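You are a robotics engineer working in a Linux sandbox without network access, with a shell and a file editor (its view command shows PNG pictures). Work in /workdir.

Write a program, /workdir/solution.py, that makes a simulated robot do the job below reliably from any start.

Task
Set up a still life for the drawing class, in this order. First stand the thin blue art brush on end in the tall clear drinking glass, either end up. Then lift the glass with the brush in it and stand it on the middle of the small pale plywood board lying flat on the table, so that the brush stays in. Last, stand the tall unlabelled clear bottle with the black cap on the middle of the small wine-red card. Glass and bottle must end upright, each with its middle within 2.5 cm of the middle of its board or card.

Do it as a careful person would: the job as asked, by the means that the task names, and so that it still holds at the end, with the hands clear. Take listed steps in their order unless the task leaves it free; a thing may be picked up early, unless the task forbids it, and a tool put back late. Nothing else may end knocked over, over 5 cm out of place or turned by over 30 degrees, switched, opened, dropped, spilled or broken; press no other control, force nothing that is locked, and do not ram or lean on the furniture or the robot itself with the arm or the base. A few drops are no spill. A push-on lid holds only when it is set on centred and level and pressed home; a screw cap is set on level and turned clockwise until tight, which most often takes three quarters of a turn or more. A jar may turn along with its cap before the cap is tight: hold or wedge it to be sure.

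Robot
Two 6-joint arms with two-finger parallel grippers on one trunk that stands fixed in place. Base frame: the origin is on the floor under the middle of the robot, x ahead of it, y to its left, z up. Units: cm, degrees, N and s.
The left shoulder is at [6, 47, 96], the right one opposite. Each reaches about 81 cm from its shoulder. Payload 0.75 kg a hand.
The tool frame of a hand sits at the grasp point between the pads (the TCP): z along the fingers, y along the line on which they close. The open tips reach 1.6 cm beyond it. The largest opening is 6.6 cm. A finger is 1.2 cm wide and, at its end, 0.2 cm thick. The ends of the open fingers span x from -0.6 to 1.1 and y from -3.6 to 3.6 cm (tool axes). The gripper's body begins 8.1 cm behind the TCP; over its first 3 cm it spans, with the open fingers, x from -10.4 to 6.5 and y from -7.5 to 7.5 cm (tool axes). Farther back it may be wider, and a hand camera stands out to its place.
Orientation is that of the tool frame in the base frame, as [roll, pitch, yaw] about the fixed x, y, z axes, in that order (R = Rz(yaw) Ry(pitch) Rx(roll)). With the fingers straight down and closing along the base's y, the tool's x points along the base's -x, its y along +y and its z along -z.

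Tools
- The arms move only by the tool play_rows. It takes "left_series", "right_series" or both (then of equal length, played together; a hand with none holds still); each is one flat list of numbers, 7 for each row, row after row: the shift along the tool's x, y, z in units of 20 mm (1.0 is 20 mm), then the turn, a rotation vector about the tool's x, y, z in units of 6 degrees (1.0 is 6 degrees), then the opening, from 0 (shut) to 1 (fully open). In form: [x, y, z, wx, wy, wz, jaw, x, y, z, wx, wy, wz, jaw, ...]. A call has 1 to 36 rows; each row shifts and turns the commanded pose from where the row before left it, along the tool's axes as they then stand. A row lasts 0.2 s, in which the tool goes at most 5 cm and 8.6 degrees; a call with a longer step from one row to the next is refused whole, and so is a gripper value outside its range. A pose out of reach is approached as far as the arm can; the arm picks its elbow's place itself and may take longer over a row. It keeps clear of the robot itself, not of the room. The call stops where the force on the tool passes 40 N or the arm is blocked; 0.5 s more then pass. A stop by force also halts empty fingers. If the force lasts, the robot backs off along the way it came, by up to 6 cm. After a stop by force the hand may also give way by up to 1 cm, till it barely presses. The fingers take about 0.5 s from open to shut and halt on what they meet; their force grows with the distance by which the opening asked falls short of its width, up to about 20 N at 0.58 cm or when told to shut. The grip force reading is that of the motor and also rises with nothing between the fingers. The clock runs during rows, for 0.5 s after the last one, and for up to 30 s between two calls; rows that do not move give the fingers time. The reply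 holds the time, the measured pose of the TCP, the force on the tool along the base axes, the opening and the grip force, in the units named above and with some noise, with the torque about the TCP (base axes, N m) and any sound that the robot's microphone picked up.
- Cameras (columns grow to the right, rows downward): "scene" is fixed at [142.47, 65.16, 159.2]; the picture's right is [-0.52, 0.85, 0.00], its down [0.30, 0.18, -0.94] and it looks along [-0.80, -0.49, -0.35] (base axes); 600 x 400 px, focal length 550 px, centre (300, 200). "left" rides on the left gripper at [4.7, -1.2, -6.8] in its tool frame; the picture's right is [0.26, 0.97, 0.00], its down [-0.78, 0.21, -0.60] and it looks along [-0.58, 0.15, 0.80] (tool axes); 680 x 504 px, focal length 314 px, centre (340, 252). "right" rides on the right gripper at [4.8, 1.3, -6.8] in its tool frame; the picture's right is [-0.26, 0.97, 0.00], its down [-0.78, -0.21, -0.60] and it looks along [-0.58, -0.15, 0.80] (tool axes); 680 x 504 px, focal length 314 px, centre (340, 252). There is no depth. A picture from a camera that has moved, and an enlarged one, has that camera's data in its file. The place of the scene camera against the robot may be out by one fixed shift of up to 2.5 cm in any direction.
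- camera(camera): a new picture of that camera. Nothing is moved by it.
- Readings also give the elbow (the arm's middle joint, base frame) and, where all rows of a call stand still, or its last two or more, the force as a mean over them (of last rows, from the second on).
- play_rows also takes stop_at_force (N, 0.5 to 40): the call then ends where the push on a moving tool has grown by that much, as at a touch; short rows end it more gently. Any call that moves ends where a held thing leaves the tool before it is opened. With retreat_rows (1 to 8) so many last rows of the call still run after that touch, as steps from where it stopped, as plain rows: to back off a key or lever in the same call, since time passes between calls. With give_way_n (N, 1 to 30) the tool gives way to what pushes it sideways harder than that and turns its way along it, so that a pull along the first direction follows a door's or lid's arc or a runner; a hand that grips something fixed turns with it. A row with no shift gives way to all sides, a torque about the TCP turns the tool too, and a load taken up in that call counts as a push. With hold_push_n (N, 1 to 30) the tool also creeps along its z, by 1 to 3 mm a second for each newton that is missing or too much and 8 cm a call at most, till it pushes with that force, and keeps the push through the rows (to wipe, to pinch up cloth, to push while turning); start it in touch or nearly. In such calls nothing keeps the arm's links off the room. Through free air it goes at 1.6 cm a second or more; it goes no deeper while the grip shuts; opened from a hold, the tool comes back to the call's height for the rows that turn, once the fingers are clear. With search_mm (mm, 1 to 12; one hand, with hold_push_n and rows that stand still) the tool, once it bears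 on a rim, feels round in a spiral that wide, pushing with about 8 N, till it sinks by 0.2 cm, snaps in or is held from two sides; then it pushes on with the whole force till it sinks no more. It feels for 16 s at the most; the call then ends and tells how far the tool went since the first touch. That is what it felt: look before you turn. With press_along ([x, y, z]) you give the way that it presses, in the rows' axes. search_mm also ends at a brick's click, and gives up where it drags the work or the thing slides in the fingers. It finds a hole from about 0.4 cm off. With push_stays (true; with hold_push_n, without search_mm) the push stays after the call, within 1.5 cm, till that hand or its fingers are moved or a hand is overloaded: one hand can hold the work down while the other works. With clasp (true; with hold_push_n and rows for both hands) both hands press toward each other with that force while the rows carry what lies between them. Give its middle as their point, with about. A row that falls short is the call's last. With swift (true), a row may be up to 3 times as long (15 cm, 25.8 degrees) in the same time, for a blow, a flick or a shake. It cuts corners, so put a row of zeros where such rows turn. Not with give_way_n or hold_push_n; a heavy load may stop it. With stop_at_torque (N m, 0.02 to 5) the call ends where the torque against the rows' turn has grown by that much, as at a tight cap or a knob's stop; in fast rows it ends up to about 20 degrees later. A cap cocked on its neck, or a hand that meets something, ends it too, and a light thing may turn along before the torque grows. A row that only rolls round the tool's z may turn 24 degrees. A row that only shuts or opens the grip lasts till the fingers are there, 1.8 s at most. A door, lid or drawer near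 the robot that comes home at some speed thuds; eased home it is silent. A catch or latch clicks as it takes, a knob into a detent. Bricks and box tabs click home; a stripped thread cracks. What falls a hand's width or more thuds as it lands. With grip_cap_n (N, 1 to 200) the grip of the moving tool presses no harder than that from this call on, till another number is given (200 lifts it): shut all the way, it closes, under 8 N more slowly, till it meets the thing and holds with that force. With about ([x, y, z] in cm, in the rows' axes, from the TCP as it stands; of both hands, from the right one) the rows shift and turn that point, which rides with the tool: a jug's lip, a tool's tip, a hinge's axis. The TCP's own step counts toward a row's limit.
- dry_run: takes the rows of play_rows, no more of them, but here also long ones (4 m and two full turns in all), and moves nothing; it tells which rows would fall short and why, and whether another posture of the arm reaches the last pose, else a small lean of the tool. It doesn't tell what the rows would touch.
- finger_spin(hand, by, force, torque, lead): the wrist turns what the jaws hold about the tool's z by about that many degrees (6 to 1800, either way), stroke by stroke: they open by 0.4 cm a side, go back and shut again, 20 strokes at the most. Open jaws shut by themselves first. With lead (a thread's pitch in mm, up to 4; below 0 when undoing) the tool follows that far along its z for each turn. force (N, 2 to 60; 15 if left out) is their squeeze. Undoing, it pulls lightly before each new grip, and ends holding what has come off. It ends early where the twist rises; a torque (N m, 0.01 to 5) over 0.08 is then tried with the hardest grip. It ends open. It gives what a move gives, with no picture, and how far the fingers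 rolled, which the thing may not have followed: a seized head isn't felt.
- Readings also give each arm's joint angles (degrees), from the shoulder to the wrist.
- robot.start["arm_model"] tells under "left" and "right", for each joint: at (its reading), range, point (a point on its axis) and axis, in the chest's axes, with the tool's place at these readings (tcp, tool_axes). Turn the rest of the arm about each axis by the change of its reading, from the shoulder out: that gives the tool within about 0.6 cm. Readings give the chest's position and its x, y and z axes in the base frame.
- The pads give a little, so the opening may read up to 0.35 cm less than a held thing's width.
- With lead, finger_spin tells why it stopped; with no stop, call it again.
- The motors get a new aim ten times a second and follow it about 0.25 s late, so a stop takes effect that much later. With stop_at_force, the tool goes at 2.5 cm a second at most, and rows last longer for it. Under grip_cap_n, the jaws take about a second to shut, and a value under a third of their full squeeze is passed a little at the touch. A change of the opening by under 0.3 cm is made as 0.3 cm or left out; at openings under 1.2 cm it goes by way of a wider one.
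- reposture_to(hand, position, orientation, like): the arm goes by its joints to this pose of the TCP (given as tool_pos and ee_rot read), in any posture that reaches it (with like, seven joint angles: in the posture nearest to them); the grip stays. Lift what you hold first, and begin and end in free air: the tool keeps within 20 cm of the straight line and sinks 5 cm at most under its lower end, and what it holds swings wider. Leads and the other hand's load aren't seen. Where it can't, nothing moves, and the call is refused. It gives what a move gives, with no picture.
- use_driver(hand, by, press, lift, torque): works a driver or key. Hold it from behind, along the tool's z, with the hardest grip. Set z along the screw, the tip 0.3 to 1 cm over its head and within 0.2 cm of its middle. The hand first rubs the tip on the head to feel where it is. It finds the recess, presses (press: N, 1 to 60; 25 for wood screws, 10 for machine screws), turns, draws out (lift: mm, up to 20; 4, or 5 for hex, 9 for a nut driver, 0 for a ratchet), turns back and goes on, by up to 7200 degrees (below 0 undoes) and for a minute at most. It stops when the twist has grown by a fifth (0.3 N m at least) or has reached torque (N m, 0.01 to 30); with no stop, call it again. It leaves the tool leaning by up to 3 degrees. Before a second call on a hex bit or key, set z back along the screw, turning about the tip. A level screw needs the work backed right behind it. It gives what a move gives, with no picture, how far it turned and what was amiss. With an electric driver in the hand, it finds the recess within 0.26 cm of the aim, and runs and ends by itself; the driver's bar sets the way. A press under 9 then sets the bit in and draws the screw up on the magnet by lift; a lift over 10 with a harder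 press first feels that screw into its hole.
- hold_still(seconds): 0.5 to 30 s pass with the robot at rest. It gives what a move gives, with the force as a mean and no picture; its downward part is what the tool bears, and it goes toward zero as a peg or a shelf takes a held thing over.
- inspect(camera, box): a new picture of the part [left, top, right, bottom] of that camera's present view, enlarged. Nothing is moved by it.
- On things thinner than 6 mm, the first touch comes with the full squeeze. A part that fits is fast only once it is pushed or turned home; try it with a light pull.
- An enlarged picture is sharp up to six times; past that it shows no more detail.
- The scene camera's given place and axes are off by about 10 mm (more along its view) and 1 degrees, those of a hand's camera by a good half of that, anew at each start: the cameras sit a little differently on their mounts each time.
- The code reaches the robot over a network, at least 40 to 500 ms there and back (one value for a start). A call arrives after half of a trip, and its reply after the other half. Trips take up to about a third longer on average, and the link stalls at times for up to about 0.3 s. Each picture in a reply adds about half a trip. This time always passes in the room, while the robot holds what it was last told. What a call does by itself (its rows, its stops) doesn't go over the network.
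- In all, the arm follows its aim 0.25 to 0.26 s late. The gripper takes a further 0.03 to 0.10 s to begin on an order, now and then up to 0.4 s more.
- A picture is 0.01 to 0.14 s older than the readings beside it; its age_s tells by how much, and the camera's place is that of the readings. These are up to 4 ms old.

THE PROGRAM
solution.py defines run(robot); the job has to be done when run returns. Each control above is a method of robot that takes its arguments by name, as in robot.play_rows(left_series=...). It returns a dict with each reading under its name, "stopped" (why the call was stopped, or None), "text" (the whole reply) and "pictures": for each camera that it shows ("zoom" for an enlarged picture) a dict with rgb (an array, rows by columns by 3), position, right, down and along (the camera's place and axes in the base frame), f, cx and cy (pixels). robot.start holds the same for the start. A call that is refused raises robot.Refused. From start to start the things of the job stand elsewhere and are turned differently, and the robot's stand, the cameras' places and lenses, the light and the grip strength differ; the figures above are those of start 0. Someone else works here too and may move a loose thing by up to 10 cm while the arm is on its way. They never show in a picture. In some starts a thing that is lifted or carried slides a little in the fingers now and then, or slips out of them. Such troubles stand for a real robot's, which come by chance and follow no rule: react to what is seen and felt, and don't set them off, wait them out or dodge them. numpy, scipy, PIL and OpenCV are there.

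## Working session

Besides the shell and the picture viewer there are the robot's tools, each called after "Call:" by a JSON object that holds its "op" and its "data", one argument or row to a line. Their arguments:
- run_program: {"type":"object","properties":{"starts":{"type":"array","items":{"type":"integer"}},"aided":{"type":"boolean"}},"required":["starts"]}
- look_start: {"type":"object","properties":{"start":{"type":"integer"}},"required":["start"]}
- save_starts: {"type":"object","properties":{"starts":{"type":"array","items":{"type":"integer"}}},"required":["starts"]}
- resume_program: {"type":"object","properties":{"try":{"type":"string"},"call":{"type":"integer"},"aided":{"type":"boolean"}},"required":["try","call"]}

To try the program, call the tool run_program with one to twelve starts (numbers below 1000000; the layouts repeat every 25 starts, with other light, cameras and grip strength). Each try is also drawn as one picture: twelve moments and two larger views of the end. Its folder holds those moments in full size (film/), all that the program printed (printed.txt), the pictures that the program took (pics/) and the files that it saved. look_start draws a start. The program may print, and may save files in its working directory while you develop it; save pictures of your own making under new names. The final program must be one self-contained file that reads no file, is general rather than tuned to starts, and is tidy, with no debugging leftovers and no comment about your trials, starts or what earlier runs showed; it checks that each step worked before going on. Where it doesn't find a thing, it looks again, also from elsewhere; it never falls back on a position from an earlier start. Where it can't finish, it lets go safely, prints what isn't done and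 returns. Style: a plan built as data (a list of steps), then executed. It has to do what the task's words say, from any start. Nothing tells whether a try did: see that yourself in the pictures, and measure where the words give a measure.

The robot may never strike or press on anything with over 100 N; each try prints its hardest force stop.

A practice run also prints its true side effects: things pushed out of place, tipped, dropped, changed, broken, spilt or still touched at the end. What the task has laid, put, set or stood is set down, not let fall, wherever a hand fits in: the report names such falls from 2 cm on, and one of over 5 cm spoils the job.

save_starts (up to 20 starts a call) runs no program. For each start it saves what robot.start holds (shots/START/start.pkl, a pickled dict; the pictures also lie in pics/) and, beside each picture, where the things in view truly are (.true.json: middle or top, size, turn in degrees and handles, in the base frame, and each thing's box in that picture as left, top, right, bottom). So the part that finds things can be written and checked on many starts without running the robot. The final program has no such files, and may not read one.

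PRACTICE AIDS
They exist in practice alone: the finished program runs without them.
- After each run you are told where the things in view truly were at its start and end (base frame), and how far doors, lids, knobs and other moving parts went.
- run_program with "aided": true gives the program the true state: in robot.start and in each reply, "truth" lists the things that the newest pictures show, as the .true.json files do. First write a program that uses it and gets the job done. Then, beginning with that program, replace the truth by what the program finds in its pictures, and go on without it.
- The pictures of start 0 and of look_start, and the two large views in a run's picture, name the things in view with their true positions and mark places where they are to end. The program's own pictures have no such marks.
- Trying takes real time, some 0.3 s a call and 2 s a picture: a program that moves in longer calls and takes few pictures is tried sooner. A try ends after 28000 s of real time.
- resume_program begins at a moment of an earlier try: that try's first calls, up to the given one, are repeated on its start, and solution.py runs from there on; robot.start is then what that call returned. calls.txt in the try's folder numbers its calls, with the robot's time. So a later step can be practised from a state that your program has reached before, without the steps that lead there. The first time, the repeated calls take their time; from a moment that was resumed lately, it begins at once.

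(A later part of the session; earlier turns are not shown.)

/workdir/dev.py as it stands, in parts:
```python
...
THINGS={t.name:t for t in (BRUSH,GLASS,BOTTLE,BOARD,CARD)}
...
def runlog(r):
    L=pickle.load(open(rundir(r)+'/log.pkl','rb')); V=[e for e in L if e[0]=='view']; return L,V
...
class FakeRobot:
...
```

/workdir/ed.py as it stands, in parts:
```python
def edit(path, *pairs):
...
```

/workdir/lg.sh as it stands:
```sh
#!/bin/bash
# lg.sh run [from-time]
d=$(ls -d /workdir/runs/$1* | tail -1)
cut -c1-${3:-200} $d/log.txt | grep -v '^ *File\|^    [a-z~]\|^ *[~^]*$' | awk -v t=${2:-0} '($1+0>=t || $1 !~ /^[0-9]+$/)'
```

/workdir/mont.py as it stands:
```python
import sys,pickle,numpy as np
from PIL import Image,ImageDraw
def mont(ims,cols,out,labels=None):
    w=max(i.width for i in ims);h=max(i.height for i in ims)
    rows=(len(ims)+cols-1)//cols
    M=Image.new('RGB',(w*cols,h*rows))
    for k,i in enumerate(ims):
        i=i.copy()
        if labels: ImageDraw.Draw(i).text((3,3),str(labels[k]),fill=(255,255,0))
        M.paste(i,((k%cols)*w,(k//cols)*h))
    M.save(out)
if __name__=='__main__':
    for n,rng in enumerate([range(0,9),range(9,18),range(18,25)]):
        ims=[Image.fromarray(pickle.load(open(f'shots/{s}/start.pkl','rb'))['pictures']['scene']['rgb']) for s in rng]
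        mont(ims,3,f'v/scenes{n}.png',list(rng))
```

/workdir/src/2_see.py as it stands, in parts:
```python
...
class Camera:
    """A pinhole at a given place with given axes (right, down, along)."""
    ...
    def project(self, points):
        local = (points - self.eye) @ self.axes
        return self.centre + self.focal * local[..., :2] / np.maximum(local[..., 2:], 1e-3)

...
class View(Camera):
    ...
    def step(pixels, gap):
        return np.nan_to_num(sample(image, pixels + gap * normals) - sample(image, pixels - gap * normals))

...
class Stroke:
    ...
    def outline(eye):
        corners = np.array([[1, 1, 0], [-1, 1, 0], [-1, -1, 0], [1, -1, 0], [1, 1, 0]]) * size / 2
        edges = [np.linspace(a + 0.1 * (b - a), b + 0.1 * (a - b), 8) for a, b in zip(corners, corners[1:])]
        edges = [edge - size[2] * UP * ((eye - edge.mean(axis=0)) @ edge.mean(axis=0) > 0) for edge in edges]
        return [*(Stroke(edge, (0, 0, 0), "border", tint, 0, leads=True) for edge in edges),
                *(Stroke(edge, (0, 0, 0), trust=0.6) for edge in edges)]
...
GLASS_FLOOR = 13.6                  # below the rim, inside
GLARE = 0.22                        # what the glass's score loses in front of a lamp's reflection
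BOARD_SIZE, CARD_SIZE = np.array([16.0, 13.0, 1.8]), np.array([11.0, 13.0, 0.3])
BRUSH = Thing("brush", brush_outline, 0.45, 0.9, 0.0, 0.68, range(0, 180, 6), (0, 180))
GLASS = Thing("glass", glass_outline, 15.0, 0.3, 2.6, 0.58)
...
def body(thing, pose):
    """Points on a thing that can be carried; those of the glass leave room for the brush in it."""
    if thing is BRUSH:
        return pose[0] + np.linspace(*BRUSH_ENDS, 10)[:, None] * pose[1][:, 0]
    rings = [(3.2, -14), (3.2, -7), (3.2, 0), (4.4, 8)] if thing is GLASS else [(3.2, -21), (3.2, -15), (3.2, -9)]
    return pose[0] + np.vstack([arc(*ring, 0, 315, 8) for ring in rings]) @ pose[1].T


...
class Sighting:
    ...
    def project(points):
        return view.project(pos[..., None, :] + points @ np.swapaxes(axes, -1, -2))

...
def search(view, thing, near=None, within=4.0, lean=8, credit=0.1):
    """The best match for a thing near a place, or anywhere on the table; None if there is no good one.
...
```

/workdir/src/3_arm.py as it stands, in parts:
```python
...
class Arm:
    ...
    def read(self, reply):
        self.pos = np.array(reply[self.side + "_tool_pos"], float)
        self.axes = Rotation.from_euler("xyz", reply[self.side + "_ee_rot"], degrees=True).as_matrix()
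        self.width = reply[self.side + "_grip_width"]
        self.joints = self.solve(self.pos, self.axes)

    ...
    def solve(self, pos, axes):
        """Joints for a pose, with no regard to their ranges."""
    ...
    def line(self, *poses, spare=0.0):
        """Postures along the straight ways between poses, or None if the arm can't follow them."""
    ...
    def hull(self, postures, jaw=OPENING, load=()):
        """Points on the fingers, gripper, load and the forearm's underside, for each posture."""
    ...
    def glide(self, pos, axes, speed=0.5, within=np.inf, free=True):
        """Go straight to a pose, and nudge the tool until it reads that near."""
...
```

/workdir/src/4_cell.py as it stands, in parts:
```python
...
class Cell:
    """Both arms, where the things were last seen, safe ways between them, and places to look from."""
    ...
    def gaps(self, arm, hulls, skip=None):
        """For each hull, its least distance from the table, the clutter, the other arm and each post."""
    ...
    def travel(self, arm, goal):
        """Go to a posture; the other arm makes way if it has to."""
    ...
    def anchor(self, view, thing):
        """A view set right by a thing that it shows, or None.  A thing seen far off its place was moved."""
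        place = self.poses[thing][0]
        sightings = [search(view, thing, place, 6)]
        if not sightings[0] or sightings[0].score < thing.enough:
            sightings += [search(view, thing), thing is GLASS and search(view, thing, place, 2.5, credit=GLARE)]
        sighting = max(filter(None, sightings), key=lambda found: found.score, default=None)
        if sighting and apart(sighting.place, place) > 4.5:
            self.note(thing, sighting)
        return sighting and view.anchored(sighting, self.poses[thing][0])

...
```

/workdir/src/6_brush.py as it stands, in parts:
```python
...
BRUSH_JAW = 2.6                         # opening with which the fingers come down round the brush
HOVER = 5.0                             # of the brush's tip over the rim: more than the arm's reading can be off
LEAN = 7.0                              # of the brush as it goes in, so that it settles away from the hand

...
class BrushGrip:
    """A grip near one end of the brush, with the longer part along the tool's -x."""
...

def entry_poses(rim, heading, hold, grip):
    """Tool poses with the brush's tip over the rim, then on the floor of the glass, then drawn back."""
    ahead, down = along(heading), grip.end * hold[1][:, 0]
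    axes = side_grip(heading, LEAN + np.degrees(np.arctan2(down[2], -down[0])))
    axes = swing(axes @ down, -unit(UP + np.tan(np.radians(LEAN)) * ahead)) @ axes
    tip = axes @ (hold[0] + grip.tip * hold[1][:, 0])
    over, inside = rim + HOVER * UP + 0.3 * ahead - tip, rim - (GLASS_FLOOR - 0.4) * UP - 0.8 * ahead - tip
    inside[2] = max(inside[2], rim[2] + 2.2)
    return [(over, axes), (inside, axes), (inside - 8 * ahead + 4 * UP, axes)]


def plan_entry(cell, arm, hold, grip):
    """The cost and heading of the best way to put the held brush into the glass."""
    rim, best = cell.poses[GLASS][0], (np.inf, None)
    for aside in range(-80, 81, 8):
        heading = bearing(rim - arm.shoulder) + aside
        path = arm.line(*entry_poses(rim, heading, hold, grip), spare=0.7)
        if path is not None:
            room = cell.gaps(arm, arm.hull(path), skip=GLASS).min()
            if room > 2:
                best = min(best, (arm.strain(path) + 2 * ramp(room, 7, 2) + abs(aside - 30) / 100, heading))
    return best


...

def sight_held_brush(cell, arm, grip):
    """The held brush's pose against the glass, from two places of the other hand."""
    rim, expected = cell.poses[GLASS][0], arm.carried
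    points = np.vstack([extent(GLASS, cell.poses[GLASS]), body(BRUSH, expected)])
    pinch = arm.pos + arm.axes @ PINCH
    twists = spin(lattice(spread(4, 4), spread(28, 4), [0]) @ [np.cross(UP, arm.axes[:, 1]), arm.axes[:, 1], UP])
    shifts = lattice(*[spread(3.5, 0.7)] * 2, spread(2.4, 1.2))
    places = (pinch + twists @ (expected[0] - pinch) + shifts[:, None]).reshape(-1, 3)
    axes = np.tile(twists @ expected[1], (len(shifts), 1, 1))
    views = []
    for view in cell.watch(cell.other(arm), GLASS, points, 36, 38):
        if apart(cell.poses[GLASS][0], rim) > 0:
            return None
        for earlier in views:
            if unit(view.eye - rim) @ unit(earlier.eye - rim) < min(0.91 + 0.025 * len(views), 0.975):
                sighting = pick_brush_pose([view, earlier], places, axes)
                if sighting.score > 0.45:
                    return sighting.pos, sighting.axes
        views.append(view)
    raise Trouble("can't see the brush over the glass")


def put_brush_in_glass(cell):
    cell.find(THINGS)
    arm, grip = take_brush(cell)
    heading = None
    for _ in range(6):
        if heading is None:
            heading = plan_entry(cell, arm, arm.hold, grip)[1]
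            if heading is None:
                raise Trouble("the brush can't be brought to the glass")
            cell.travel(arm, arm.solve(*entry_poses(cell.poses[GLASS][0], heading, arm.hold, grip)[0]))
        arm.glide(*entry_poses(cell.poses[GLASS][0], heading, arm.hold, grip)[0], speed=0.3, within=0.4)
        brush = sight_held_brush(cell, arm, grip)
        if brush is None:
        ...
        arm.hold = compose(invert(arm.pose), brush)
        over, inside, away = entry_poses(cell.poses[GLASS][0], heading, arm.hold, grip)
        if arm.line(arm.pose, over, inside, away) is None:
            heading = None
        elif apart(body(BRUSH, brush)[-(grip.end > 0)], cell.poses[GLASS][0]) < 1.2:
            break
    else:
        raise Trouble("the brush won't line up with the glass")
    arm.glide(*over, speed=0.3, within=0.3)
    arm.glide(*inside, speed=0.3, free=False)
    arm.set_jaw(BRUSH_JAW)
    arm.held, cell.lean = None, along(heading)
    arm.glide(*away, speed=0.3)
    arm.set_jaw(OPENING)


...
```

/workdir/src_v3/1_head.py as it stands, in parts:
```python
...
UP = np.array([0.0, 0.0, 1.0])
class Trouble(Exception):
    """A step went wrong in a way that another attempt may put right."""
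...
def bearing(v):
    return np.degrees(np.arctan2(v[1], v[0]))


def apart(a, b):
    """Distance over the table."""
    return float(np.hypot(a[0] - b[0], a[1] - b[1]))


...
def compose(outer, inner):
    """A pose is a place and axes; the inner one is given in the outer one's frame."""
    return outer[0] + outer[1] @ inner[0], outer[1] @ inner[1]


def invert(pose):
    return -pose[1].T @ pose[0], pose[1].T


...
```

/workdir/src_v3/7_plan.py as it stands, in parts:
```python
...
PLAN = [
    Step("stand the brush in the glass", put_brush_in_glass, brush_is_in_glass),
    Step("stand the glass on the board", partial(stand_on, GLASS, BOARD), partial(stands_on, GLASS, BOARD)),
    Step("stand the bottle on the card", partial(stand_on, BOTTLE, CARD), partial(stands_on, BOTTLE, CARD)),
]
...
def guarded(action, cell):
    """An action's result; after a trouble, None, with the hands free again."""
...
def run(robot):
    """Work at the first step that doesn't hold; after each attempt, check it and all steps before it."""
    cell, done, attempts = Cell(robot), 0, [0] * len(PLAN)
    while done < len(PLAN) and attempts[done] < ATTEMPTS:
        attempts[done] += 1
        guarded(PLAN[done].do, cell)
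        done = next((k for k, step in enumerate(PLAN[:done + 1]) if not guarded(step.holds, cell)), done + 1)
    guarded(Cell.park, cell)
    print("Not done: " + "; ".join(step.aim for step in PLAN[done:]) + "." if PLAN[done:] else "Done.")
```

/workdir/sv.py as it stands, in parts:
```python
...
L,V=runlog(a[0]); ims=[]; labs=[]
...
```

View /workdir/v/a.png

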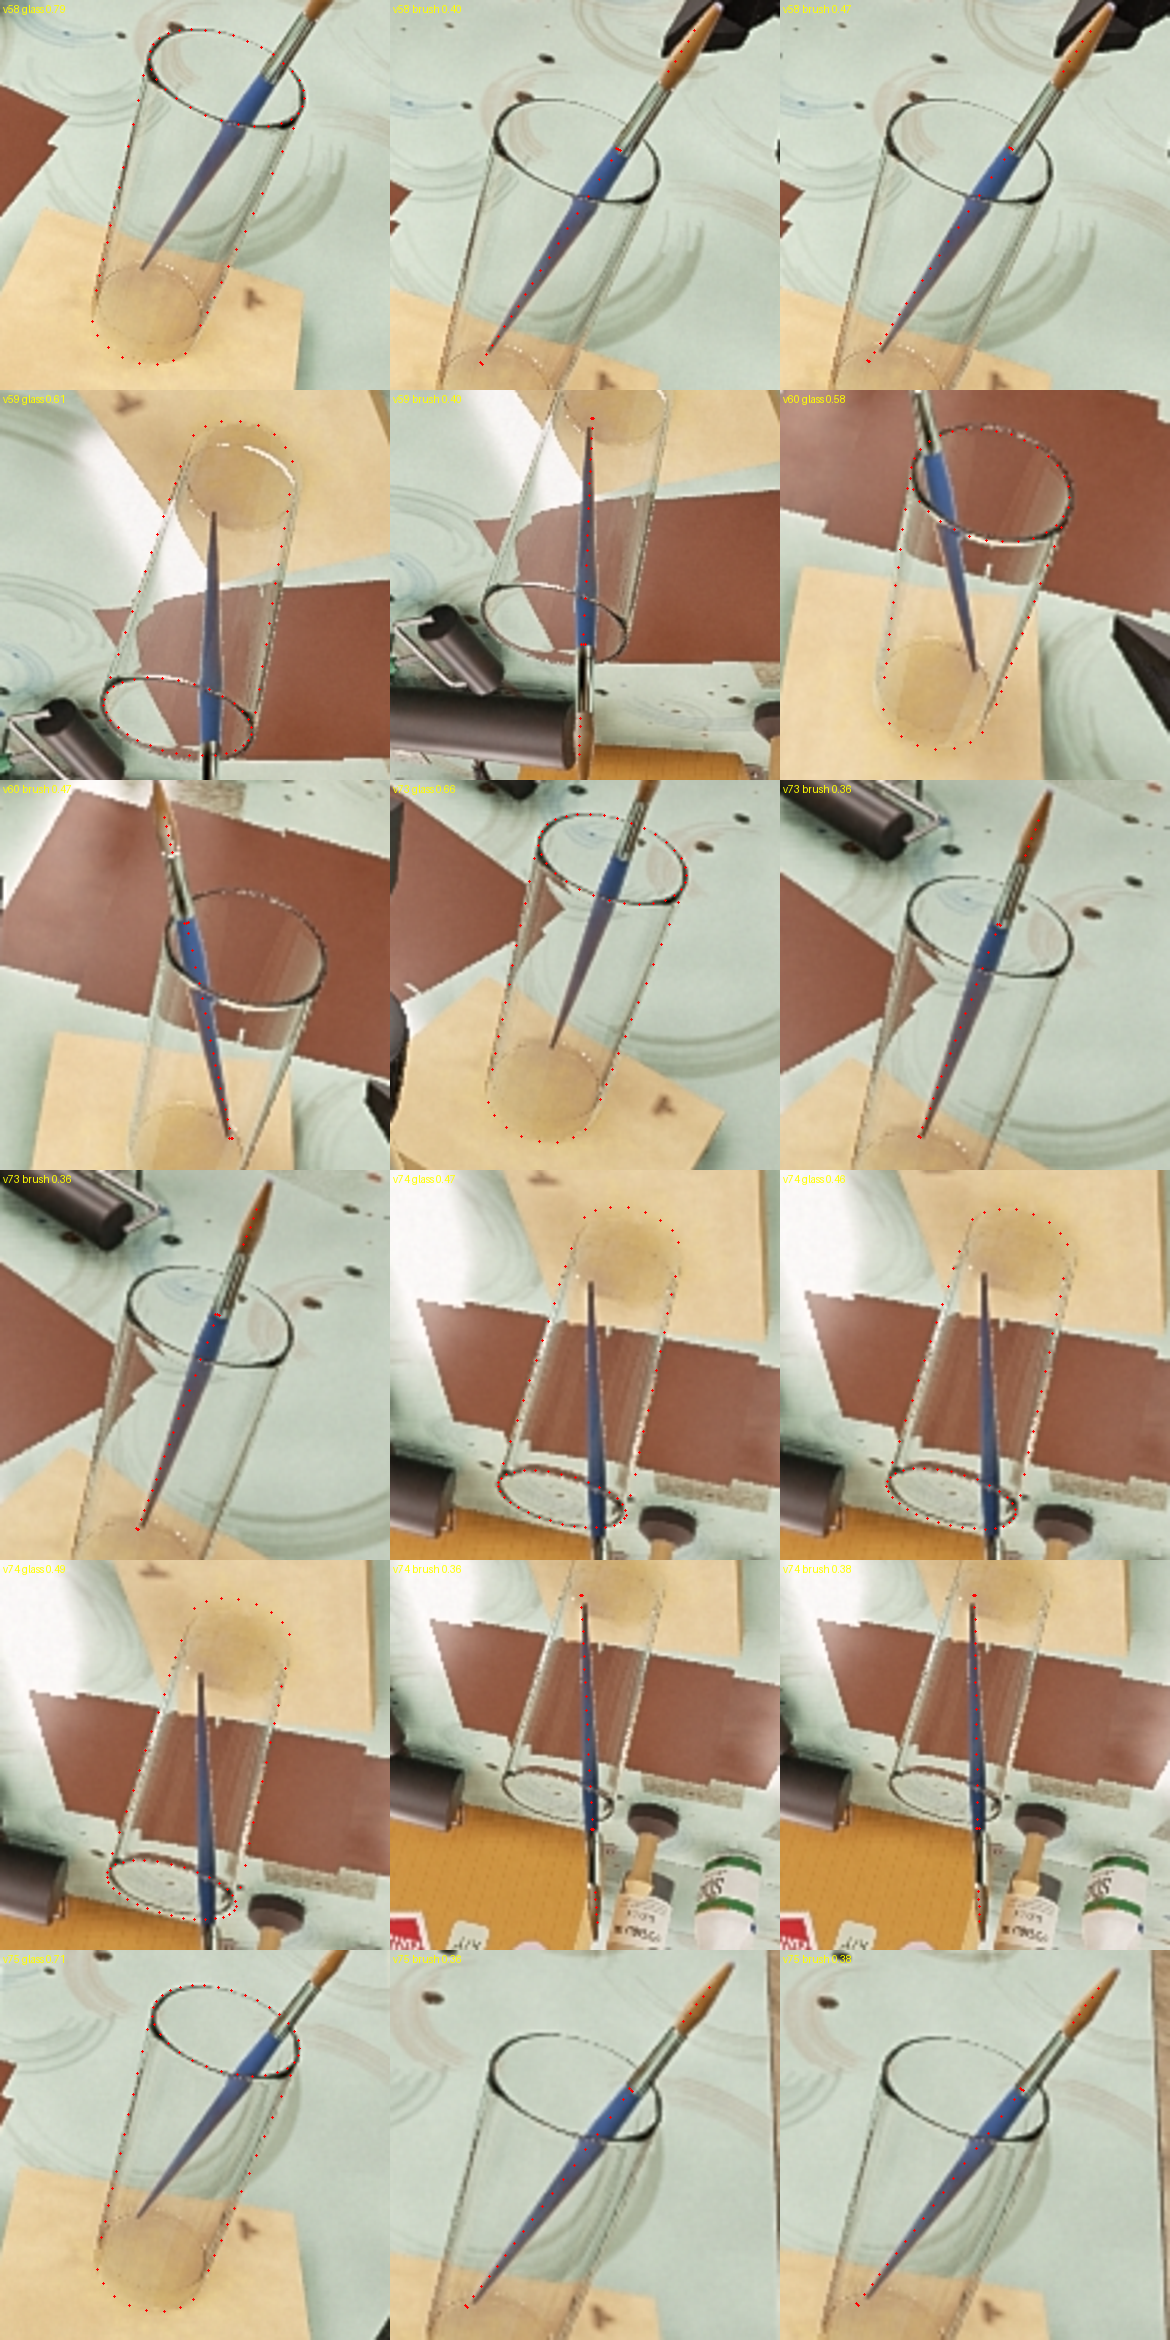

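```bash
cd /workdir && cat > q8.py <<'E'
import glob,re,numpy as np
A={'in':[],'out':[],'held':[]}
for d in sorted(glob.glob('runs/019*')+glob.glob('runs/02*')):
    L=open(d+'/log.txt').read().split('\n')
    for l in L:
        m=re.search(r'v\[.*\] brush (\S+) ends.*true \[(.*?)\]',l)
        if m:
            z=float(m[2].split()[2]); A['held' if z>110 else 'in' if z>100 else 'out'].append(float(m[1]))
for k,v in A.items(): v=sorted(v); print(k,len(v),v[:22] if k!='out' else v[-12:])
E
python q8.py; ./lg.sh 024_start55 0 175 | grep -v "touch\| [rl] to\|brush wide\|jaw" | awk '$1>=678 && $1<700' | cut -c1-150 | head; echo; ./lg.sh 024_start62 0 175 | grep -v "touch\|brush wide\|jaw" | grep -B32 "TROUBLE" | cut -c1-150
```

```text
  678   v98 glass near 0.71 [ 60.8    2.73 107.31] lean [-2.8  0.1] place [ 59.9   2.8 107.3]  true [60.   1.9 99.3]
  678   v[98, 96] brush 0.45 ends [[61.0, -1.1, 92.9], [56.6, 4.9, 114.1]] true [ 59.2   2.9 103.9]
  678   -> True
  678 DO stand the glass on the board
  687 move glass [59.03  1.69 91.8 ] ('left', -6, -13)

  180   v15 glass near 0.75 [ 51.29 -29.15 105.12] lean [ 0.1 -0.4] place [ 51.3 -29.2 105.2]  true [ 51.8 -29.8  97.5]
  183     r to [ 42.87 -28.13 106.16] off [ 0.3   0.04 -0.17]   brush[ 53.1 -28.4 102.4] glass[ 51.8 -29.8  97.5]
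  183   v16 glass near 0.77 [ 51.15 -29.28 105.02] lean [ 0.4 -1. ] place [ 51.2 -29.4 105.1]  true [ 51.8 -29.8  97.5]
  186     r to [ 46.97 -28.83 103.37] off [-0.06 -0.09 -0.02]   brush[ 53.1 -28.4 102.4] glass[ 51.8 -29.8  97.5]
  186   v17 glass near 0.72 [ 51.21 -29.37 104.9 ] lean [ 0.6 -1. ] place [ 51.3 -29.5 105. ]  true [ 51.8 -29.8  97.5]
  190     r to [ 50.69 -29.35 101.44] off [-0.02 -0.04  0.04]   brush[ 53.1 -28.4 102.4] glass[ 51.8 -29.8  97.5]
  191   v18 glass near 0.65 [ 51.35 -29.51 104.82] lean [ 0.4 -1.1] place [ 51.4 -29.6 104.9]  true [ 51.8 -29.8  97.5]
  195     r to [ 50.71 -29.32 105.09] off [ 0.1   0.04 -0.71]  w6.14 f32.9 brush[ 53.4 -28.7 105.3] glass[ 51.8 -29.8 100.4]
  197     r to [ 50.71 -29.32 105.09] off [ 0.06  0.   -0.01]  w6.14 f33.0 brush[ 53.4 -28.8 106. ] glass[ 51.8 -29.8 101.1]
  197   v19 glass near 0.71 [ 51.43 -29.48 108.4 ] lean [ 0.5 -0.6] place [ 51.5 -29.5 108.5]  true [ 51.8 -29.8 101.1]
  200     r to [ 52.49 -24.68 105.11] off [-0.17  0.09 -0.06]  w6.14 f32.9 brush[ 54.9 -24.  105.9] glass[ 53.4 -25.1 101. ]
  200   v20 glass near 0.70 [ 53.   -24.71 108.34] lean [ 0.8 -1. ] place [ 53.  -24.8 108.4]  true [ 53.4 -25.  101. ]
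  205     r to [ 57.69 -10.82 105.14] off [-0.08 -0.07 -0.28]  w6.14 f32.6 brush[ 60.1 -10.1 105.7] glass[ 58.7 -11.3 100.7]
  205   v21 glass near 0.70 [ 58.31 -10.93 108.15] lean [ 0.9 -1.2] place [ 58.4 -11.  108.2]  true [ 58.7 -11.3 100.7]
  212     l to [ 54.31   5.39 120.76] off [ 0.14 -0.17  0.07]   bottle[ 59.6   8.3 101.4]
  212   v22 board near 0.60 [ 58.6  -10.95  92.75] lean [-0.4  1.1] place [ 58.4 -10.3  92.3] NO true [ 57.7 -10.7  90.9]
  212   v22 board wide 0.58 [ 58.61 -10.92  92.73] lean [-0.3  1.4] place [ 58.4 -10.   92.2] NO true [ 57.7 -10.7  90.9]
  218     l to [ 48.22  12.86 109.63] off [ 0.11  0.53 -0.72]   
  218   v23 board near 0.79 [57.53 -9.62 90.26] lean [ 1.7 -1.7] place [ 58.2 -10.3  91.5]  true [ 57.7 -10.7  90.9]
  218   v23 glass near 0.31 [ 60.24 -14.2  106.92] lean [ 0.5 -2.2] place [ 60.3 -14.4 108.4] NO true [ 58.7 -11.3 100.7]
  234     l to [ 28.03  -1.05 129.05] off [-0.31 -0.14 -0.19]   
  234   v24 board near 0.37 [ 56.99 -13.8   91.62] lean [ 0.2 -0.1] place [ 57.2 -13.9  91.8] NO true [ 57.7 -10.7  90.9]
  234   v24 board wide 0.36 [ 56.88 -13.78  91.69] lean [ 0.1 -0. ] place [ 57.  -13.8  91.8] NO true [ 57.7 -10.7  90.9]
  251     l to [ 62.09  21.06 112.68] off [0.14 0.38 0.48]   
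  251   v25 board near 0.71 [ 58.96 -10.56  91.91] lean [ 0.4 -0.2] place [ 59.1 -10.7  92. ]  true [ 57.7 -10.7  90.9]
  251   v25 glass near 0.32 [ 56.24  -8.37 109.74] lean [-0.4  1.9] place [ 56.2  -8.1 108.6] NO true [ 58.7 -11.3 100.7]
  259     l to [ 30.31   4.4  113.58] off [-0.35  0.27 -0.16]   
  259   v26 board near 0.57 [ 60.18 -13.31  92.32] lean [0.9 1.8] place [ 60.6 -12.6  92.3] NO true [ 57.7 -10.7  90.9]
  259   v26 board wide 0.55 [ 59.85 -13.23  92.54] lean [0.6 1.8] place [ 60.1 -12.5  92.3] NO true [ 57.7 -10.7  90.9]
  269     l to [ 41.7    1.88 126.66] off [ 0.12 -0.04 -0.12]   
  269   v27 board near 0.56 [ 58.28 -12.35  92.03] lean [-0.3  0.4] place [ 58.1 -12.   91.8] NO true [ 57.7 -10.7  90.9]
  269   v27 board wide 0.56 [ 58.29 -12.36  92.  ] lean [-0.3  0.3] place [ 58.1 -12.2  91.8] NO true [ 57.7 -10.7  90.9]
  269 TROUBLE the board doesn't show with the glass over itTraceback (most recent call last):
  File "/workdir/q8.py", line 4, in <module>
    L=open(d+'/log.txt').read().split('\n')
      ~~~~^^^^^^^^^^^^^^
FileNotFoundError: [Errno 2] No such file or directory: 'runs/021_start24/log.txt'
```

```bash
cd /workdir && sed -i "s#    L=open(d+'/log.txt')#    if '021' in d: continue\n    L=open(d+'/log.txt')#" q8.py && python q8.py; cat > sv2.py <<'E'
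# like sv.py, but whole pictures with only the first search of each thing, small
from dev import *
a=sys.argv[1:]; L,V=runlog(a[0]); ims=[]; labs=[]; z=.66
for k in map(int,a[1:]):
    im=Image.fromarray(V[k][1]['rgb']); im=im.resize((int(im.width*z),int(im.height*z)),Image.BICUBIC); d=ImageDraw.Draw(im); lab=f'v{k}'; seen=set()
    for e in L:
        if e[0]=='search' and e[1]==k and e[7] is not None and e[3] not in seen:
            seen.add(e[3]); r=e[7]; cam=Camera(V[k][1],e[2]); lab+=f' {e[3]} {r[2]:.2f}'
            for st in THINGS[e[3]].outline((cam.eye-r[0])@r[1]):
                for u in (cam.project(r[0]+st.points@r[1].T)+.5)*z: d.point([u[0],u[1]],fill=(255,0,0))
    ims.append(im); labs.append(lab)
mont(ims,3,'v/a.png',labs)
E
OMP_NUM_THREADS=1 python sv2.py 024_start62 22 23 24 25 26 27
```

```text
in 171 [0.26, 0.28, 0.29, 0.33, 0.33, 0.33, 0.35, 0.36, 0.36, 0.36, 0.37, 0.37, 0.37, 0.37, 0.38, 0.38, 0.38, 0.38, 0.38, 0.38, 0.39, 0.4]
out 57 [0.01, 0.01, 0.02, 0.03, 0.03, 0.04, 0.04, 0.06, 0.08, 0.08, 0.1, 0.16]
held 68 [0.37, 0.46, 0.51, 0.57, 0.57, 0.6, 0.61, 0.61, 0.62, 0.62, 0.62, 0.64, 0.64, 0.65, 0.66, 0.67, 0.67, 0.68, 0.68, 0.69, 0.7, 0.7]
```

View /workdir/v/a.png

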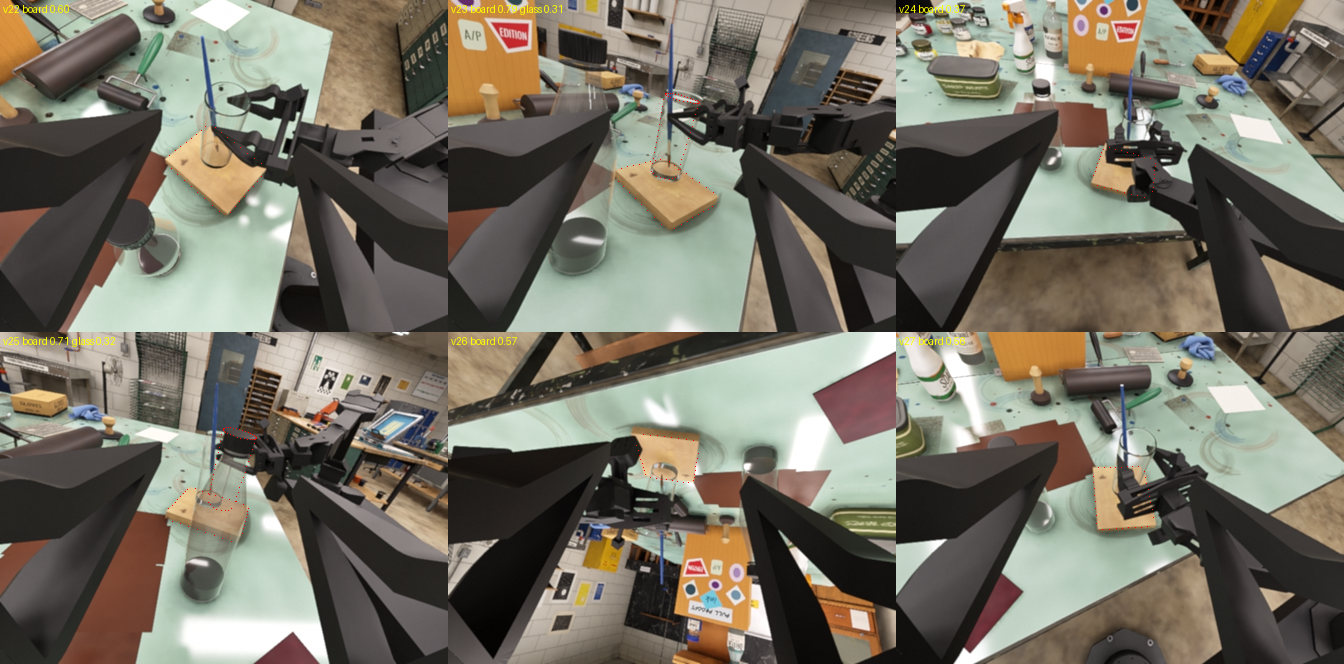

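```bash
cd /workdir && ./lg.sh 024_start63 0 175 | grep -v "touch\| wide\| l to" | awk '$1>48 && $1<640' | grep "brush grip\|TROUBLE\|jaw 0\|jaw 2.6\|brush near\|move\|v\[" | cut -c1-160 | head -60
```

```text
   54   v7 brush near 1.00 [ 60.92 -23.51  89.47] lean [1.6 1.4] place [ 61.5 -23.   90.1]  true [ 58.8 -25.9  90.5]
   59 right jaw 2.6 -> 2.59 [ 54.9  -28.46  96.17] brush[ 58.8 -25.9  90.5]
   61 TROUBLE the brush isn't where it was
   78   v[11, 10] brush -0.00 ends [[61.4, -9.3, 114.0], [59.9, -5.5, 91.9]] true [ 64.8 -26.5  90.5]
   90   v[12, 10] brush 0.00 ends [[58.7, -8.1, 91.4], [59.9, -10.2, 113.8]] true [ 64.8 -26.5  90.5]
   90   v[12, 11] brush 0.00 ends [[61.4, -9.3, 114.0], [59.9, -5.5, 91.9]] true [ 64.8 -26.5  90.5]
   98   v14 brush near 1.00 [ 67.45 -24.76  89.56] lean [0.9 1.6] place [ 67.9 -24.   90.1]  true [ 64.8 -26.5  90.5]
   98 brush grip 2.0 ('right', BrushGrip(end=-1, length=16.0, tilt=5, roll=-8)) glass [ 57.99  -7.41 105.  ]
  106   v15 brush near 1.00 [ 66.71 -23.92  89.44] lean [1.7 1.5] place [ 67.3 -23.4  90.1]  true [ 64.8 -26.5  90.5]
  110 right jaw 2.6 -> 2.59 [ 60.54 -28.82  96.19] brush[ 64.8 -26.5  90.5]
  120 right jaw 0 -> 0.74 [ 61.66 -28.63  91.71] brush[ 64.6 -26.2  90.5]
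  155   v[19, 18] brush 0.72 ends [[57.1, -5.6, 111.1], [58.6, -6.0, 133.5]] true [ 59.   -5.7 122.7]
  155 TROUBLE the brush can't be brought to the glass
  160 right jaw 0 -> 0.72 [ 58.61  -6.45 126.01] brush[ 59.   -5.7 122.7] glass[59.  -7.5 97.5]
  180 right jaw 2.6 -> 2.62 [ 61.23 -28.42  91.8 ] brush[ 64.  -25.7  90.5]
  196   v[21, 20] brush 0.00 ends [[59.4, -7.4, 91.4], [60.4, -9.9, 113.7]] true [ 64.  -25.7  90.5]
  209   v[22, 20] brush 0.06 ends [[58.9, -8.9, 91.4], [61.0, -9.4, 113.8]] true [ 64.  -25.7  90.5]
  209   v[22, 21] brush 0.00 ends [[56.6, -9.4, 91.4], [60.1, -9.6, 113.6]] true [ 64.  -25.7  90.5]
  221   v24 brush near 1.00 [ 67.78 -24.34  89.09] lean [2.2 1.5] place [ 68.7 -23.7  90.2]  true [ 64.  -25.7  90.5]
  229 brush grip 2.0 ('right', BrushGrip(end=-1, length=16.0, tilt=5, roll=-16)) glass [ 57.99  -7.41 105.  ]
  235   v25 brush near 0.97 [ 65.94 -23.35  89.38] lean [1.8 1.6] place [ 66.5 -22.8  90. ]  true [ 64.  -25.7  90.5]
  240 right jaw 2.6 -> 2.59 [ 59.33 -28.08  95.49] brush[ 64.  -25.7  90.5]
  249 right jaw 0 -> 0.77 [ 61.24 -27.87  91.78] brush[ 64.  -25.7  90.5]
  284   v[29, 28] brush 0.79 ends [[57.2, -5.5, 111.2], [58.9, -6.0, 133.6]] true [ 59.2  -5.9 122.8]
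  304   v[31, 30] brush 0.84 ends [[58.0, -7.4, 110.3], [59.6, -5.5, 132.6]] true [ 60.   -6.4 121.5]
  304 TROUBLE the brush can't be brought to the glass
  307 right jaw 0 -> 0.77 [ 59.63  -6.83 124.73] brush[ 60.   -6.4 121.5] glass[59.  -7.5 97.5]
  330 right jaw 2.6 -> 2.47 [ 61.26 -28.33  92.03] brush[ 63.8 -25.7  90.4]
  346   v[33, 32] brush 0.00 ends [[60.1, -3.9, 113.3], [59.4, -8.8, 91.4]] true [ 63.8 -25.7  90.4]
  359   v[34, 32] brush 0.00 ends [[57.5, -2.9, 113.7], [60.8, -8.0, 92.0]] true [ 63.8 -25.7  90.4]
  359   v[34, 33] brush 0.00 ends [[58.2, -3.1, 113.7], [60.6, -8.0, 91.9]] true [ 63.8 -25.7  90.4]
  371   v36 brush near 1.00 [ 66.11 -24.62  89.58] lean [1.5 0. ] place [ 66.7 -24.6  90.1]  true [ 63.8 -25.7  90.4]
  377 brush grip 2.0 ('right', BrushGrip(end=-1, length=16.0, tilt=5, roll=-8)) glass [ 57.99  -7.41 105.  ]
  382   v37 brush near 0.99 [ 65.44 -23.03  89.34] lean [1.7 1.8] place [ 66.  -22.4  90.1]  true [ 63.8 -25.7  90.4]
  387 right jaw 2.6 -> 2.57 [ 59.64 -28.52  95.58] brush[ 63.8 -25.7  90.4]
  397 right jaw 0 -> 0.72 [ 60.74 -28.08  91.68] brush[ 63.7 -25.5  90.5]
  431   v[41, 40] brush 0.61 ends [[56.6, -5.8, 111.1], [58.8, -5.8, 133.5]] true [ 58.8  -5.9 122.6]
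  452   v[43, 42] brush 0.83 ends [[58.0, -7.1, 110.0], [59.6, -5.2, 132.4]] true [ 59.9  -5.9 121.3]
  462 right jaw 2.6 -> 2.62 [ 59.76  -6.88 107.77] brush[ 59.6  -5.7 102.4] glass[59.  -7.5 97.5]
  475   v[45, 44] brush 0.73 ends [[58.5, -8.3, 91.1], [58.6, -3.3, 113.1]] true [ 59.6  -5.7 102.4]
  482 move glass [49.9   7.26 91.8 ] ('right', 72, 79)
  498 right jaw 0 -> 6.12 [ 58.42  -7.59 100.87] brush[ 59.2  -6.2 102. ] glass[58.9 -7.5 97.5]
  545   v[58, 57] brush 0.29 ends [[49.2, 5.7, 92.9], [48.8, 13.0, 114.2]] true [ 50.    9.6 103.8]
  552   v[59, 57] brush 0.37 ends [[50.1, 5.5, 92.6], [48.5, 13.0, 113.7]] true [ 50.    9.6 103.8]
  552   v[59, 58] brush 0.46 ends [[50.3, 6.1, 92.9], [48.3, 12.8, 114.3]] true [ 50.    9.6 103.8]
  562 move bottle [47.12 27.45 90.3 ] ('left', 14, 10)
  583 left jaw 0 -> 3.0 [ 60.33  33.03 110.08] bottle[ 60.7  33.6 101.4]
  637   v[71, 70] brush 0.35 ends [[50.3, 5.4, 92.9], [49.0, 13.1, 114.0]] true [ 50.    9.6 103.8]
```

```bash
cd /workdir && ./lg.sh 024_start68 0 175 | grep -v " wide\| l to" | awk '$1>48' | grep -B22 -m1 "TROUBLE" | cut -c1-150; echo; ./lg.sh 024_start60 0 175 | grep -B4 -A14 "left the tool" | cut -c1-150 | grep -v STOP
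```

```text
   94     r to [ 52.28 -29.45 101.61] off [-0.03 -0.22  0.38] touch w6.22 f26.0 glass[ 52.4 -28.1  97.7]
   95     r to [ 52.28 -29.45 101.31] off [-0.02 -0.21  0.56] touch w6.22 f25.3 glass[ 52.4 -28.1  97.6]
   96     r to [ 52.28 -29.45 101.01] off [-0.02 -0.21  0.85] touch w6.22 f25.9 glass[ 52.4 -28.1  97.6]
   98 right jaw 6.6 -> 6.59 [ 52.21 -29.66 101.8 ] glass[ 52.5 -28.   97.5]
   99     r to [ 52.26 -29.66 100.66] off [ 0.04 -0.12  0.7 ] touch  glass[ 52.5 -28.   97.5]
  101     r to [ 49.97 -32.94 100.66] off [-0.01 -0.06  0.64]   glass[ 52.5 -28.   97.5]
  101   v13 glass near 0.62 [ 52.94 -29.6  105.27] lean [ 1.  -2.1] place [ 53.  -29.7 105. ]  true [ 52.5 -28.   97.5]
  104     r to [ 47.39 -36.63 106.36] off [-0.14 -0.08  0.32]   glass[ 52.5 -28.   97.5]
  104 brush grip 1.0 ('right', BrushGrip(end=1, length=20.0, tilt=-15, roll=24)) glass [ 52.6  -29.34 105.  ]
  109     r to [ 54.04  -6.94 103.42] off [-0.35  0.49 -0.01]   brush[ 59.8 -13.9  90.5]
  109   v14 brush near 1.00 [ 59.1  -10.69  90.38] lean [ 0.  -0.2] place [ 59.1 -10.8  90.4]  true [ 59.8 -13.9  90.5]
  112     r to [56.16 -7.06 96.14] off [ 0.14 -0.2  -0.42]   brush[ 59.8 -13.9  90.5]
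  112   v15 settle brush 1.00 [ 59.25 -10.97  90.48] yaw -84.7 lean [-0.1  0. ] true [ 59.8 -13.9  90.5]
  114 right jaw 2.6 -> 2.6 [56.29 -7.25 95.24] brush[ 59.8 -13.9  90.5]
  115     r to [57.54 -6.35 93.33] off [ 0.    0.1  -0.08]   brush[ 59.8 -13.9  90.5]
  115   v16 settle brush 0.81 [ 59.28 -11.07  90.46] yaw -84.6 lean [-0.1  0. ] true [ 59.8 -13.9  90.5]
  116     r to [57.76 -5.86 92.74] off [-0.07 -0.15 -0.18]   brush[ 59.8 -13.9  90.5]
  118     r to [58.01 -5.84 92.2 ] off [-0.16  0.28  0.21] touch  brush[ 59.8 -13.9  90.5]
  119     r to [58.13 -5.83 91.92] off [-0.07  0.43  0.48] touch  brush[ 59.8 -13.9  90.5]
  120     r to [58.25 -5.82 91.65] off [-0.09  0.49  0.76] touch  brush[ 59.8 -13.9  90.5]
  122 right jaw 1.5 -> 1.51 [58.24 -5.29 92.26] brush[ 59.8 -13.9  90.5]
  123 right jaw 0 -> 0.0 [58.33 -5.19 92.05] brush[ 60.  -13.8  90.5]
  123 TROUBLE the fingers missed the brush

  224     l to [ 41.61  -5.17 101.77] off [-0.06  0.01  0.74]   brush[ 41.6  -3.5 102.4] glass[42.5 -5.2 97.5]
  226 left jaw 0 -> 6.3 [ 41.6   -5.27 102.54] brush[ 41.6  -3.6 102.4] glass[42.5 -5.2 97.5]
  226   v26 glass near 0.68 [ 42.26  -5.31 105.2 ] lean [ 0.6 -2.5] place [ 42.3  -5.4 105.3]  true [42.5 -5.2 97.5]
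  229     l to [ 41.61  -5.27 106.16] off [ 0.03 -0.18 -1.86]  w6.3 f32.7 brush[ 41.6  -3.8 104.2] glass[42.5 -5.3 99.3]
  232 TROUBLE the left arm fell short: stopped in row 5 (left hand): the held thing left the tool; the commanded pose is now the measured one
  234 left jaw 6.6 -> 6.6 [ 41.7   -5.18 106.75] brush[ 41.   -4.7 102.3] glass[42.7 -5.3 97.5]
  236     l to [ 37.8   -5.23 107.63] off [ 0.   -0.13 -0.91]   brush[ 41.   -4.7 102.3] glass[42.7 -5.3 97.5]
  238     l to [ 32.51  -5.43 109.55] off [-0.1  -0.07 -0.2 ]   brush[ 41.   -4.7 102.3] glass[42.7 -5.3 97.5]
  241     l to [ 32.41  -5.5  117.35] off [-0.04  0.18  0.7 ]   brush[ 41.   -4.7 102.3] glass[42.7 -5.3 97.5]
  241 CHECK stand the brush in the glass
  244     l to [ 24.17  18.03 132.18] off [0.09 0.86 0.55]   
  244   v27 glass wide 0.74 [ 42.47  -4.17 105.09] lean [-0.5 -0.8] place [ 42.2  -4.7 105.3]  true [42.7 -5.3 97.5]
  251     r to [ 36.8  -19.96 114.51] off [ 0.44  0.48 -0.36]   
  251   v28 glass near 0.76 [ 42.8   -5.85 105.39] lean [-3.  2.] place [ 42.   -5.3 105.7]  true [42.7 -5.3 97.5]
  254     r to [ 36.7  -19.96 119.41] off [ 0.17  0.07 -0.46]   
  254   v29 glass near 0.71 [ 43.09  -6.21 105.64] lean [-2.8  0.8] place [ 42.2  -5.9 105.5]  true [42.7 -5.3 97.5]
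  259     r to [ 26.02  -8.16 118.51] off [ 0.21 -0.23 -0.04]   
  259   v30 glass near 0.81 [ 42.64  -4.79 106.89] lean [-2.3  0.2] place [ 41.9  -4.7 106. ]  true [42.7 -5.3 97.5]
  259   v[30, 29] brush 0.77 ends [[37.9, -3.6, 112.9], [43.3, -5.8, 91.2]] true [ 41.   -4.7 102.3]
```

```bash
cd /workdir && cat > p7.py <<'E'
from dev import *
import dev
L,V=runlog('024_start63'); c=Cell(FakeRobot(13)); arm=c.arms['right']; grip=BrushGrip(-1,16.0,5,-8)
last=None
for e in L:
    if e[0]=='state': st=e
    if e[0]=='pick' and st[3]['right'][1]=='brush':
        pose=st[3]['right'][0]; hold=compose(invert(pose),e[4][:2]); c.poses={THINGS[k]:v for k,v in st[4].items()}; rim=c.poses[GLASS][0]
        c.arms['left'].joints=c.arms['left'].solve(*st[3]['left'][0])
        print('pick',e[1],plan_entry(c,arm,hold,grip))
        for aside in range(-40,41,8):
            h=bearing(rim-arm.shoulder)+aside; P=entry_poses(rim,h,hold,grip); path=arm.line(*P,spare=.7)
            print('  ',aside,path is not None and c.gaps(arm,arm.hull(path),skip=GLASS).min(0).round(1),[(np.round(np.linalg.norm(p[0]-arm.links[2]*p[1][:,2]-arm.shoulder),1).item(),arm.solve(*p)[[1,2,4]].round().tolist()) for p in P[:2]])
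        break
print(arm.links)
E
OMP_NUM_THREADS=1 python p7.py
```

```text
pick [19, 18] (inf, None)
   -40 False [(63.5, [45.0, 11.0, 71.0]), (55.1, [36.0, 60.0, 53.0])]
   -32 False [(62.1, [45.0, 11.0, 66.0]), (53.4, [32.0, 68.0, 43.0])]
   -24 False [(61.0, [44.0, 11.0, 61.0]), (52.0, [29.0, 73.0, 32.0])]
   -16 False [(60.2, [37.0, 25.0, 51.0]), (51.0, [27.0, 77.0, 22.0])]
   -8 False [(59.7, [33.0, 31.0, 45.0]), (50.4, [25.0, 79.0, 11.0])]
   0 False [(59.6, [33.0, 32.0, 43.0]), (50.2, [25.0, 79.0, 3.0])]
   8 False [(59.8, [34.0, 29.0, 45.0]), (50.5, [26.0, 78.0, 11.0])]
   16 False [(60.5, [40.0, 19.0, 53.0]), (51.3, [27.0, 76.0, 21.0])]
   24 False [(61.4, [44.0, 11.0, 60.0]), (52.5, [30.0, 71.0, 32.0])]
   32 False [(62.6, [45.0, 11.0, 65.0]), (54.0, [34.0, 65.0, 42.0])]
   40 False [(64.1, [46.0, 11.0, 70.0]), (55.9, [38.0, 57.0, 53.0])]
[np.float64(30.582388722923525), np.float64(30.00380975809572), np.float64(19.9709063389722)]
```

```bash
cd /workdir && cat > ed1.py <<'E'
from ed import edit
edit('src/2_see.py',
('''GLARE = 0.22                        # what the glass's score loses in front of a lamp's reflection
''',''))
edit('src/4_cell.py',
('''thing is GLASS and search(view, thing, place, 2.5, credit=GLARE)]''','''search(view, thing, place, 2.5, credit=0.2)]'''),
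('''        """A view set right by a thing that it shows, or None.  A thing seen far off its place was moved."""
''','''        """A view set right by a thing that it shows, or None.

        A thing seen far off its place was moved; right at its place, it may be partly hidden or in a glare.
        """
'''))
edit('src/6_brush.py',
('''HOVER = 5.0                             # of the brush's tip over the rim: more than the arm's reading can be off
''','''HOVER, SIGHTED_HOVER = 5.0, 2.6         # of the brush's tip over the rim, by the arm's reading and by sight
'''),
('def entry_poses(rim, heading, hold, grip):','def entry_poses(rim, heading, hold, grip, hover):'),
('rim + HOVER * UP + 0.3','rim + hover * UP + 0.3'),
('def plan_entry(cell, arm, hold, grip):','def plan_entry(cell, arm, hold, grip, hover=HOVER, spare=1.3):'),
('arm.line(*entry_poses(rim, heading, hold, grip), spare=0.7)','arm.line(*entry_poses(rim, heading, hold, grip, hover), spare=spare)'),
(('    heading = None\n    for _ in range(6):','    arm.glide(*over, speed=0.3, within=0.3)'),'''    heading, hover = None, HOVER
    for _ in range(6):
        rim = cell.poses[GLASS][0]
        if heading is None:
            heading = plan_entry(cell, arm, arm.hold, grip, hover, spare=0.2)[1]
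            if heading is None:
                raise Trouble("the brush can't be brought to the glass")
            cell.travel(arm, arm.solve(*entry_poses(rim, heading, arm.hold, grip, hover)[0]))
        arm.glide(*entry_poses(rim, heading, arm.hold, grip, hover)[0], speed=0.3, within=0.4)
        brush = sight_held_brush(cell, arm, grip)
        if brush is None:
            heading, hover = None, HOVER
            continue
        arm.hold, hover = compose(invert(arm.pose), brush), SIGHTED_HOVER
        over, inside, away = entry_poses(rim, heading, arm.hold, grip, hover)
        if arm.line(arm.pose, over, inside, away) is None:
            heading = None
        elif apart(body(BRUSH, brush)[-(grip.end > 0)], rim) < 1.2:
            break
    else:
        raise Trouble("the brush won't line up with the glass")
'''),
('''            if sighting.score > 0.45:
                top''','''            if sighting.score > 0.27:
                top'''),
('def sight_held_brush(cell, arm, grip):\n    """The held brush\'s pose against the glass, from two places of the other hand."""',
 'def sight_held_brush(cell, arm):\n    """The held brush\'s pose against the glass, from two places of the other hand; None if the glass was moved."""'),
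('sight_held_brush(cell, arm, grip)','sight_held_brush(cell, arm)'))
edit('src/7_plan.py',
('''    """Work at the first step that doesn't hold; after each attempt, check it and all steps before it."""''',
 '''    """Work at the first step that doesn't hold; after each attempt, check all steps begun so far."""'''),
('''        done = next((k for k, step in enumerate(PLAN[:done + 1]) if not guarded(step.holds, cell)), done + 1)
''','''        done = next((k for k, step in enumerate(PLAN) if not (attempts[k] and guarded(step.holds, cell))), len(PLAN))
'''))
E
python ed1.py && OMP_NUM_THREADS=1 timeout 560 python p6.py | cut -c1-200 | grep -v "'room', '\[.*True"
```

```text
Counter({('moved', 'ok'): 312, ('base', 'ok'): 73, ('moved', 'room'): 13, ('base', 'room'): 2})
```

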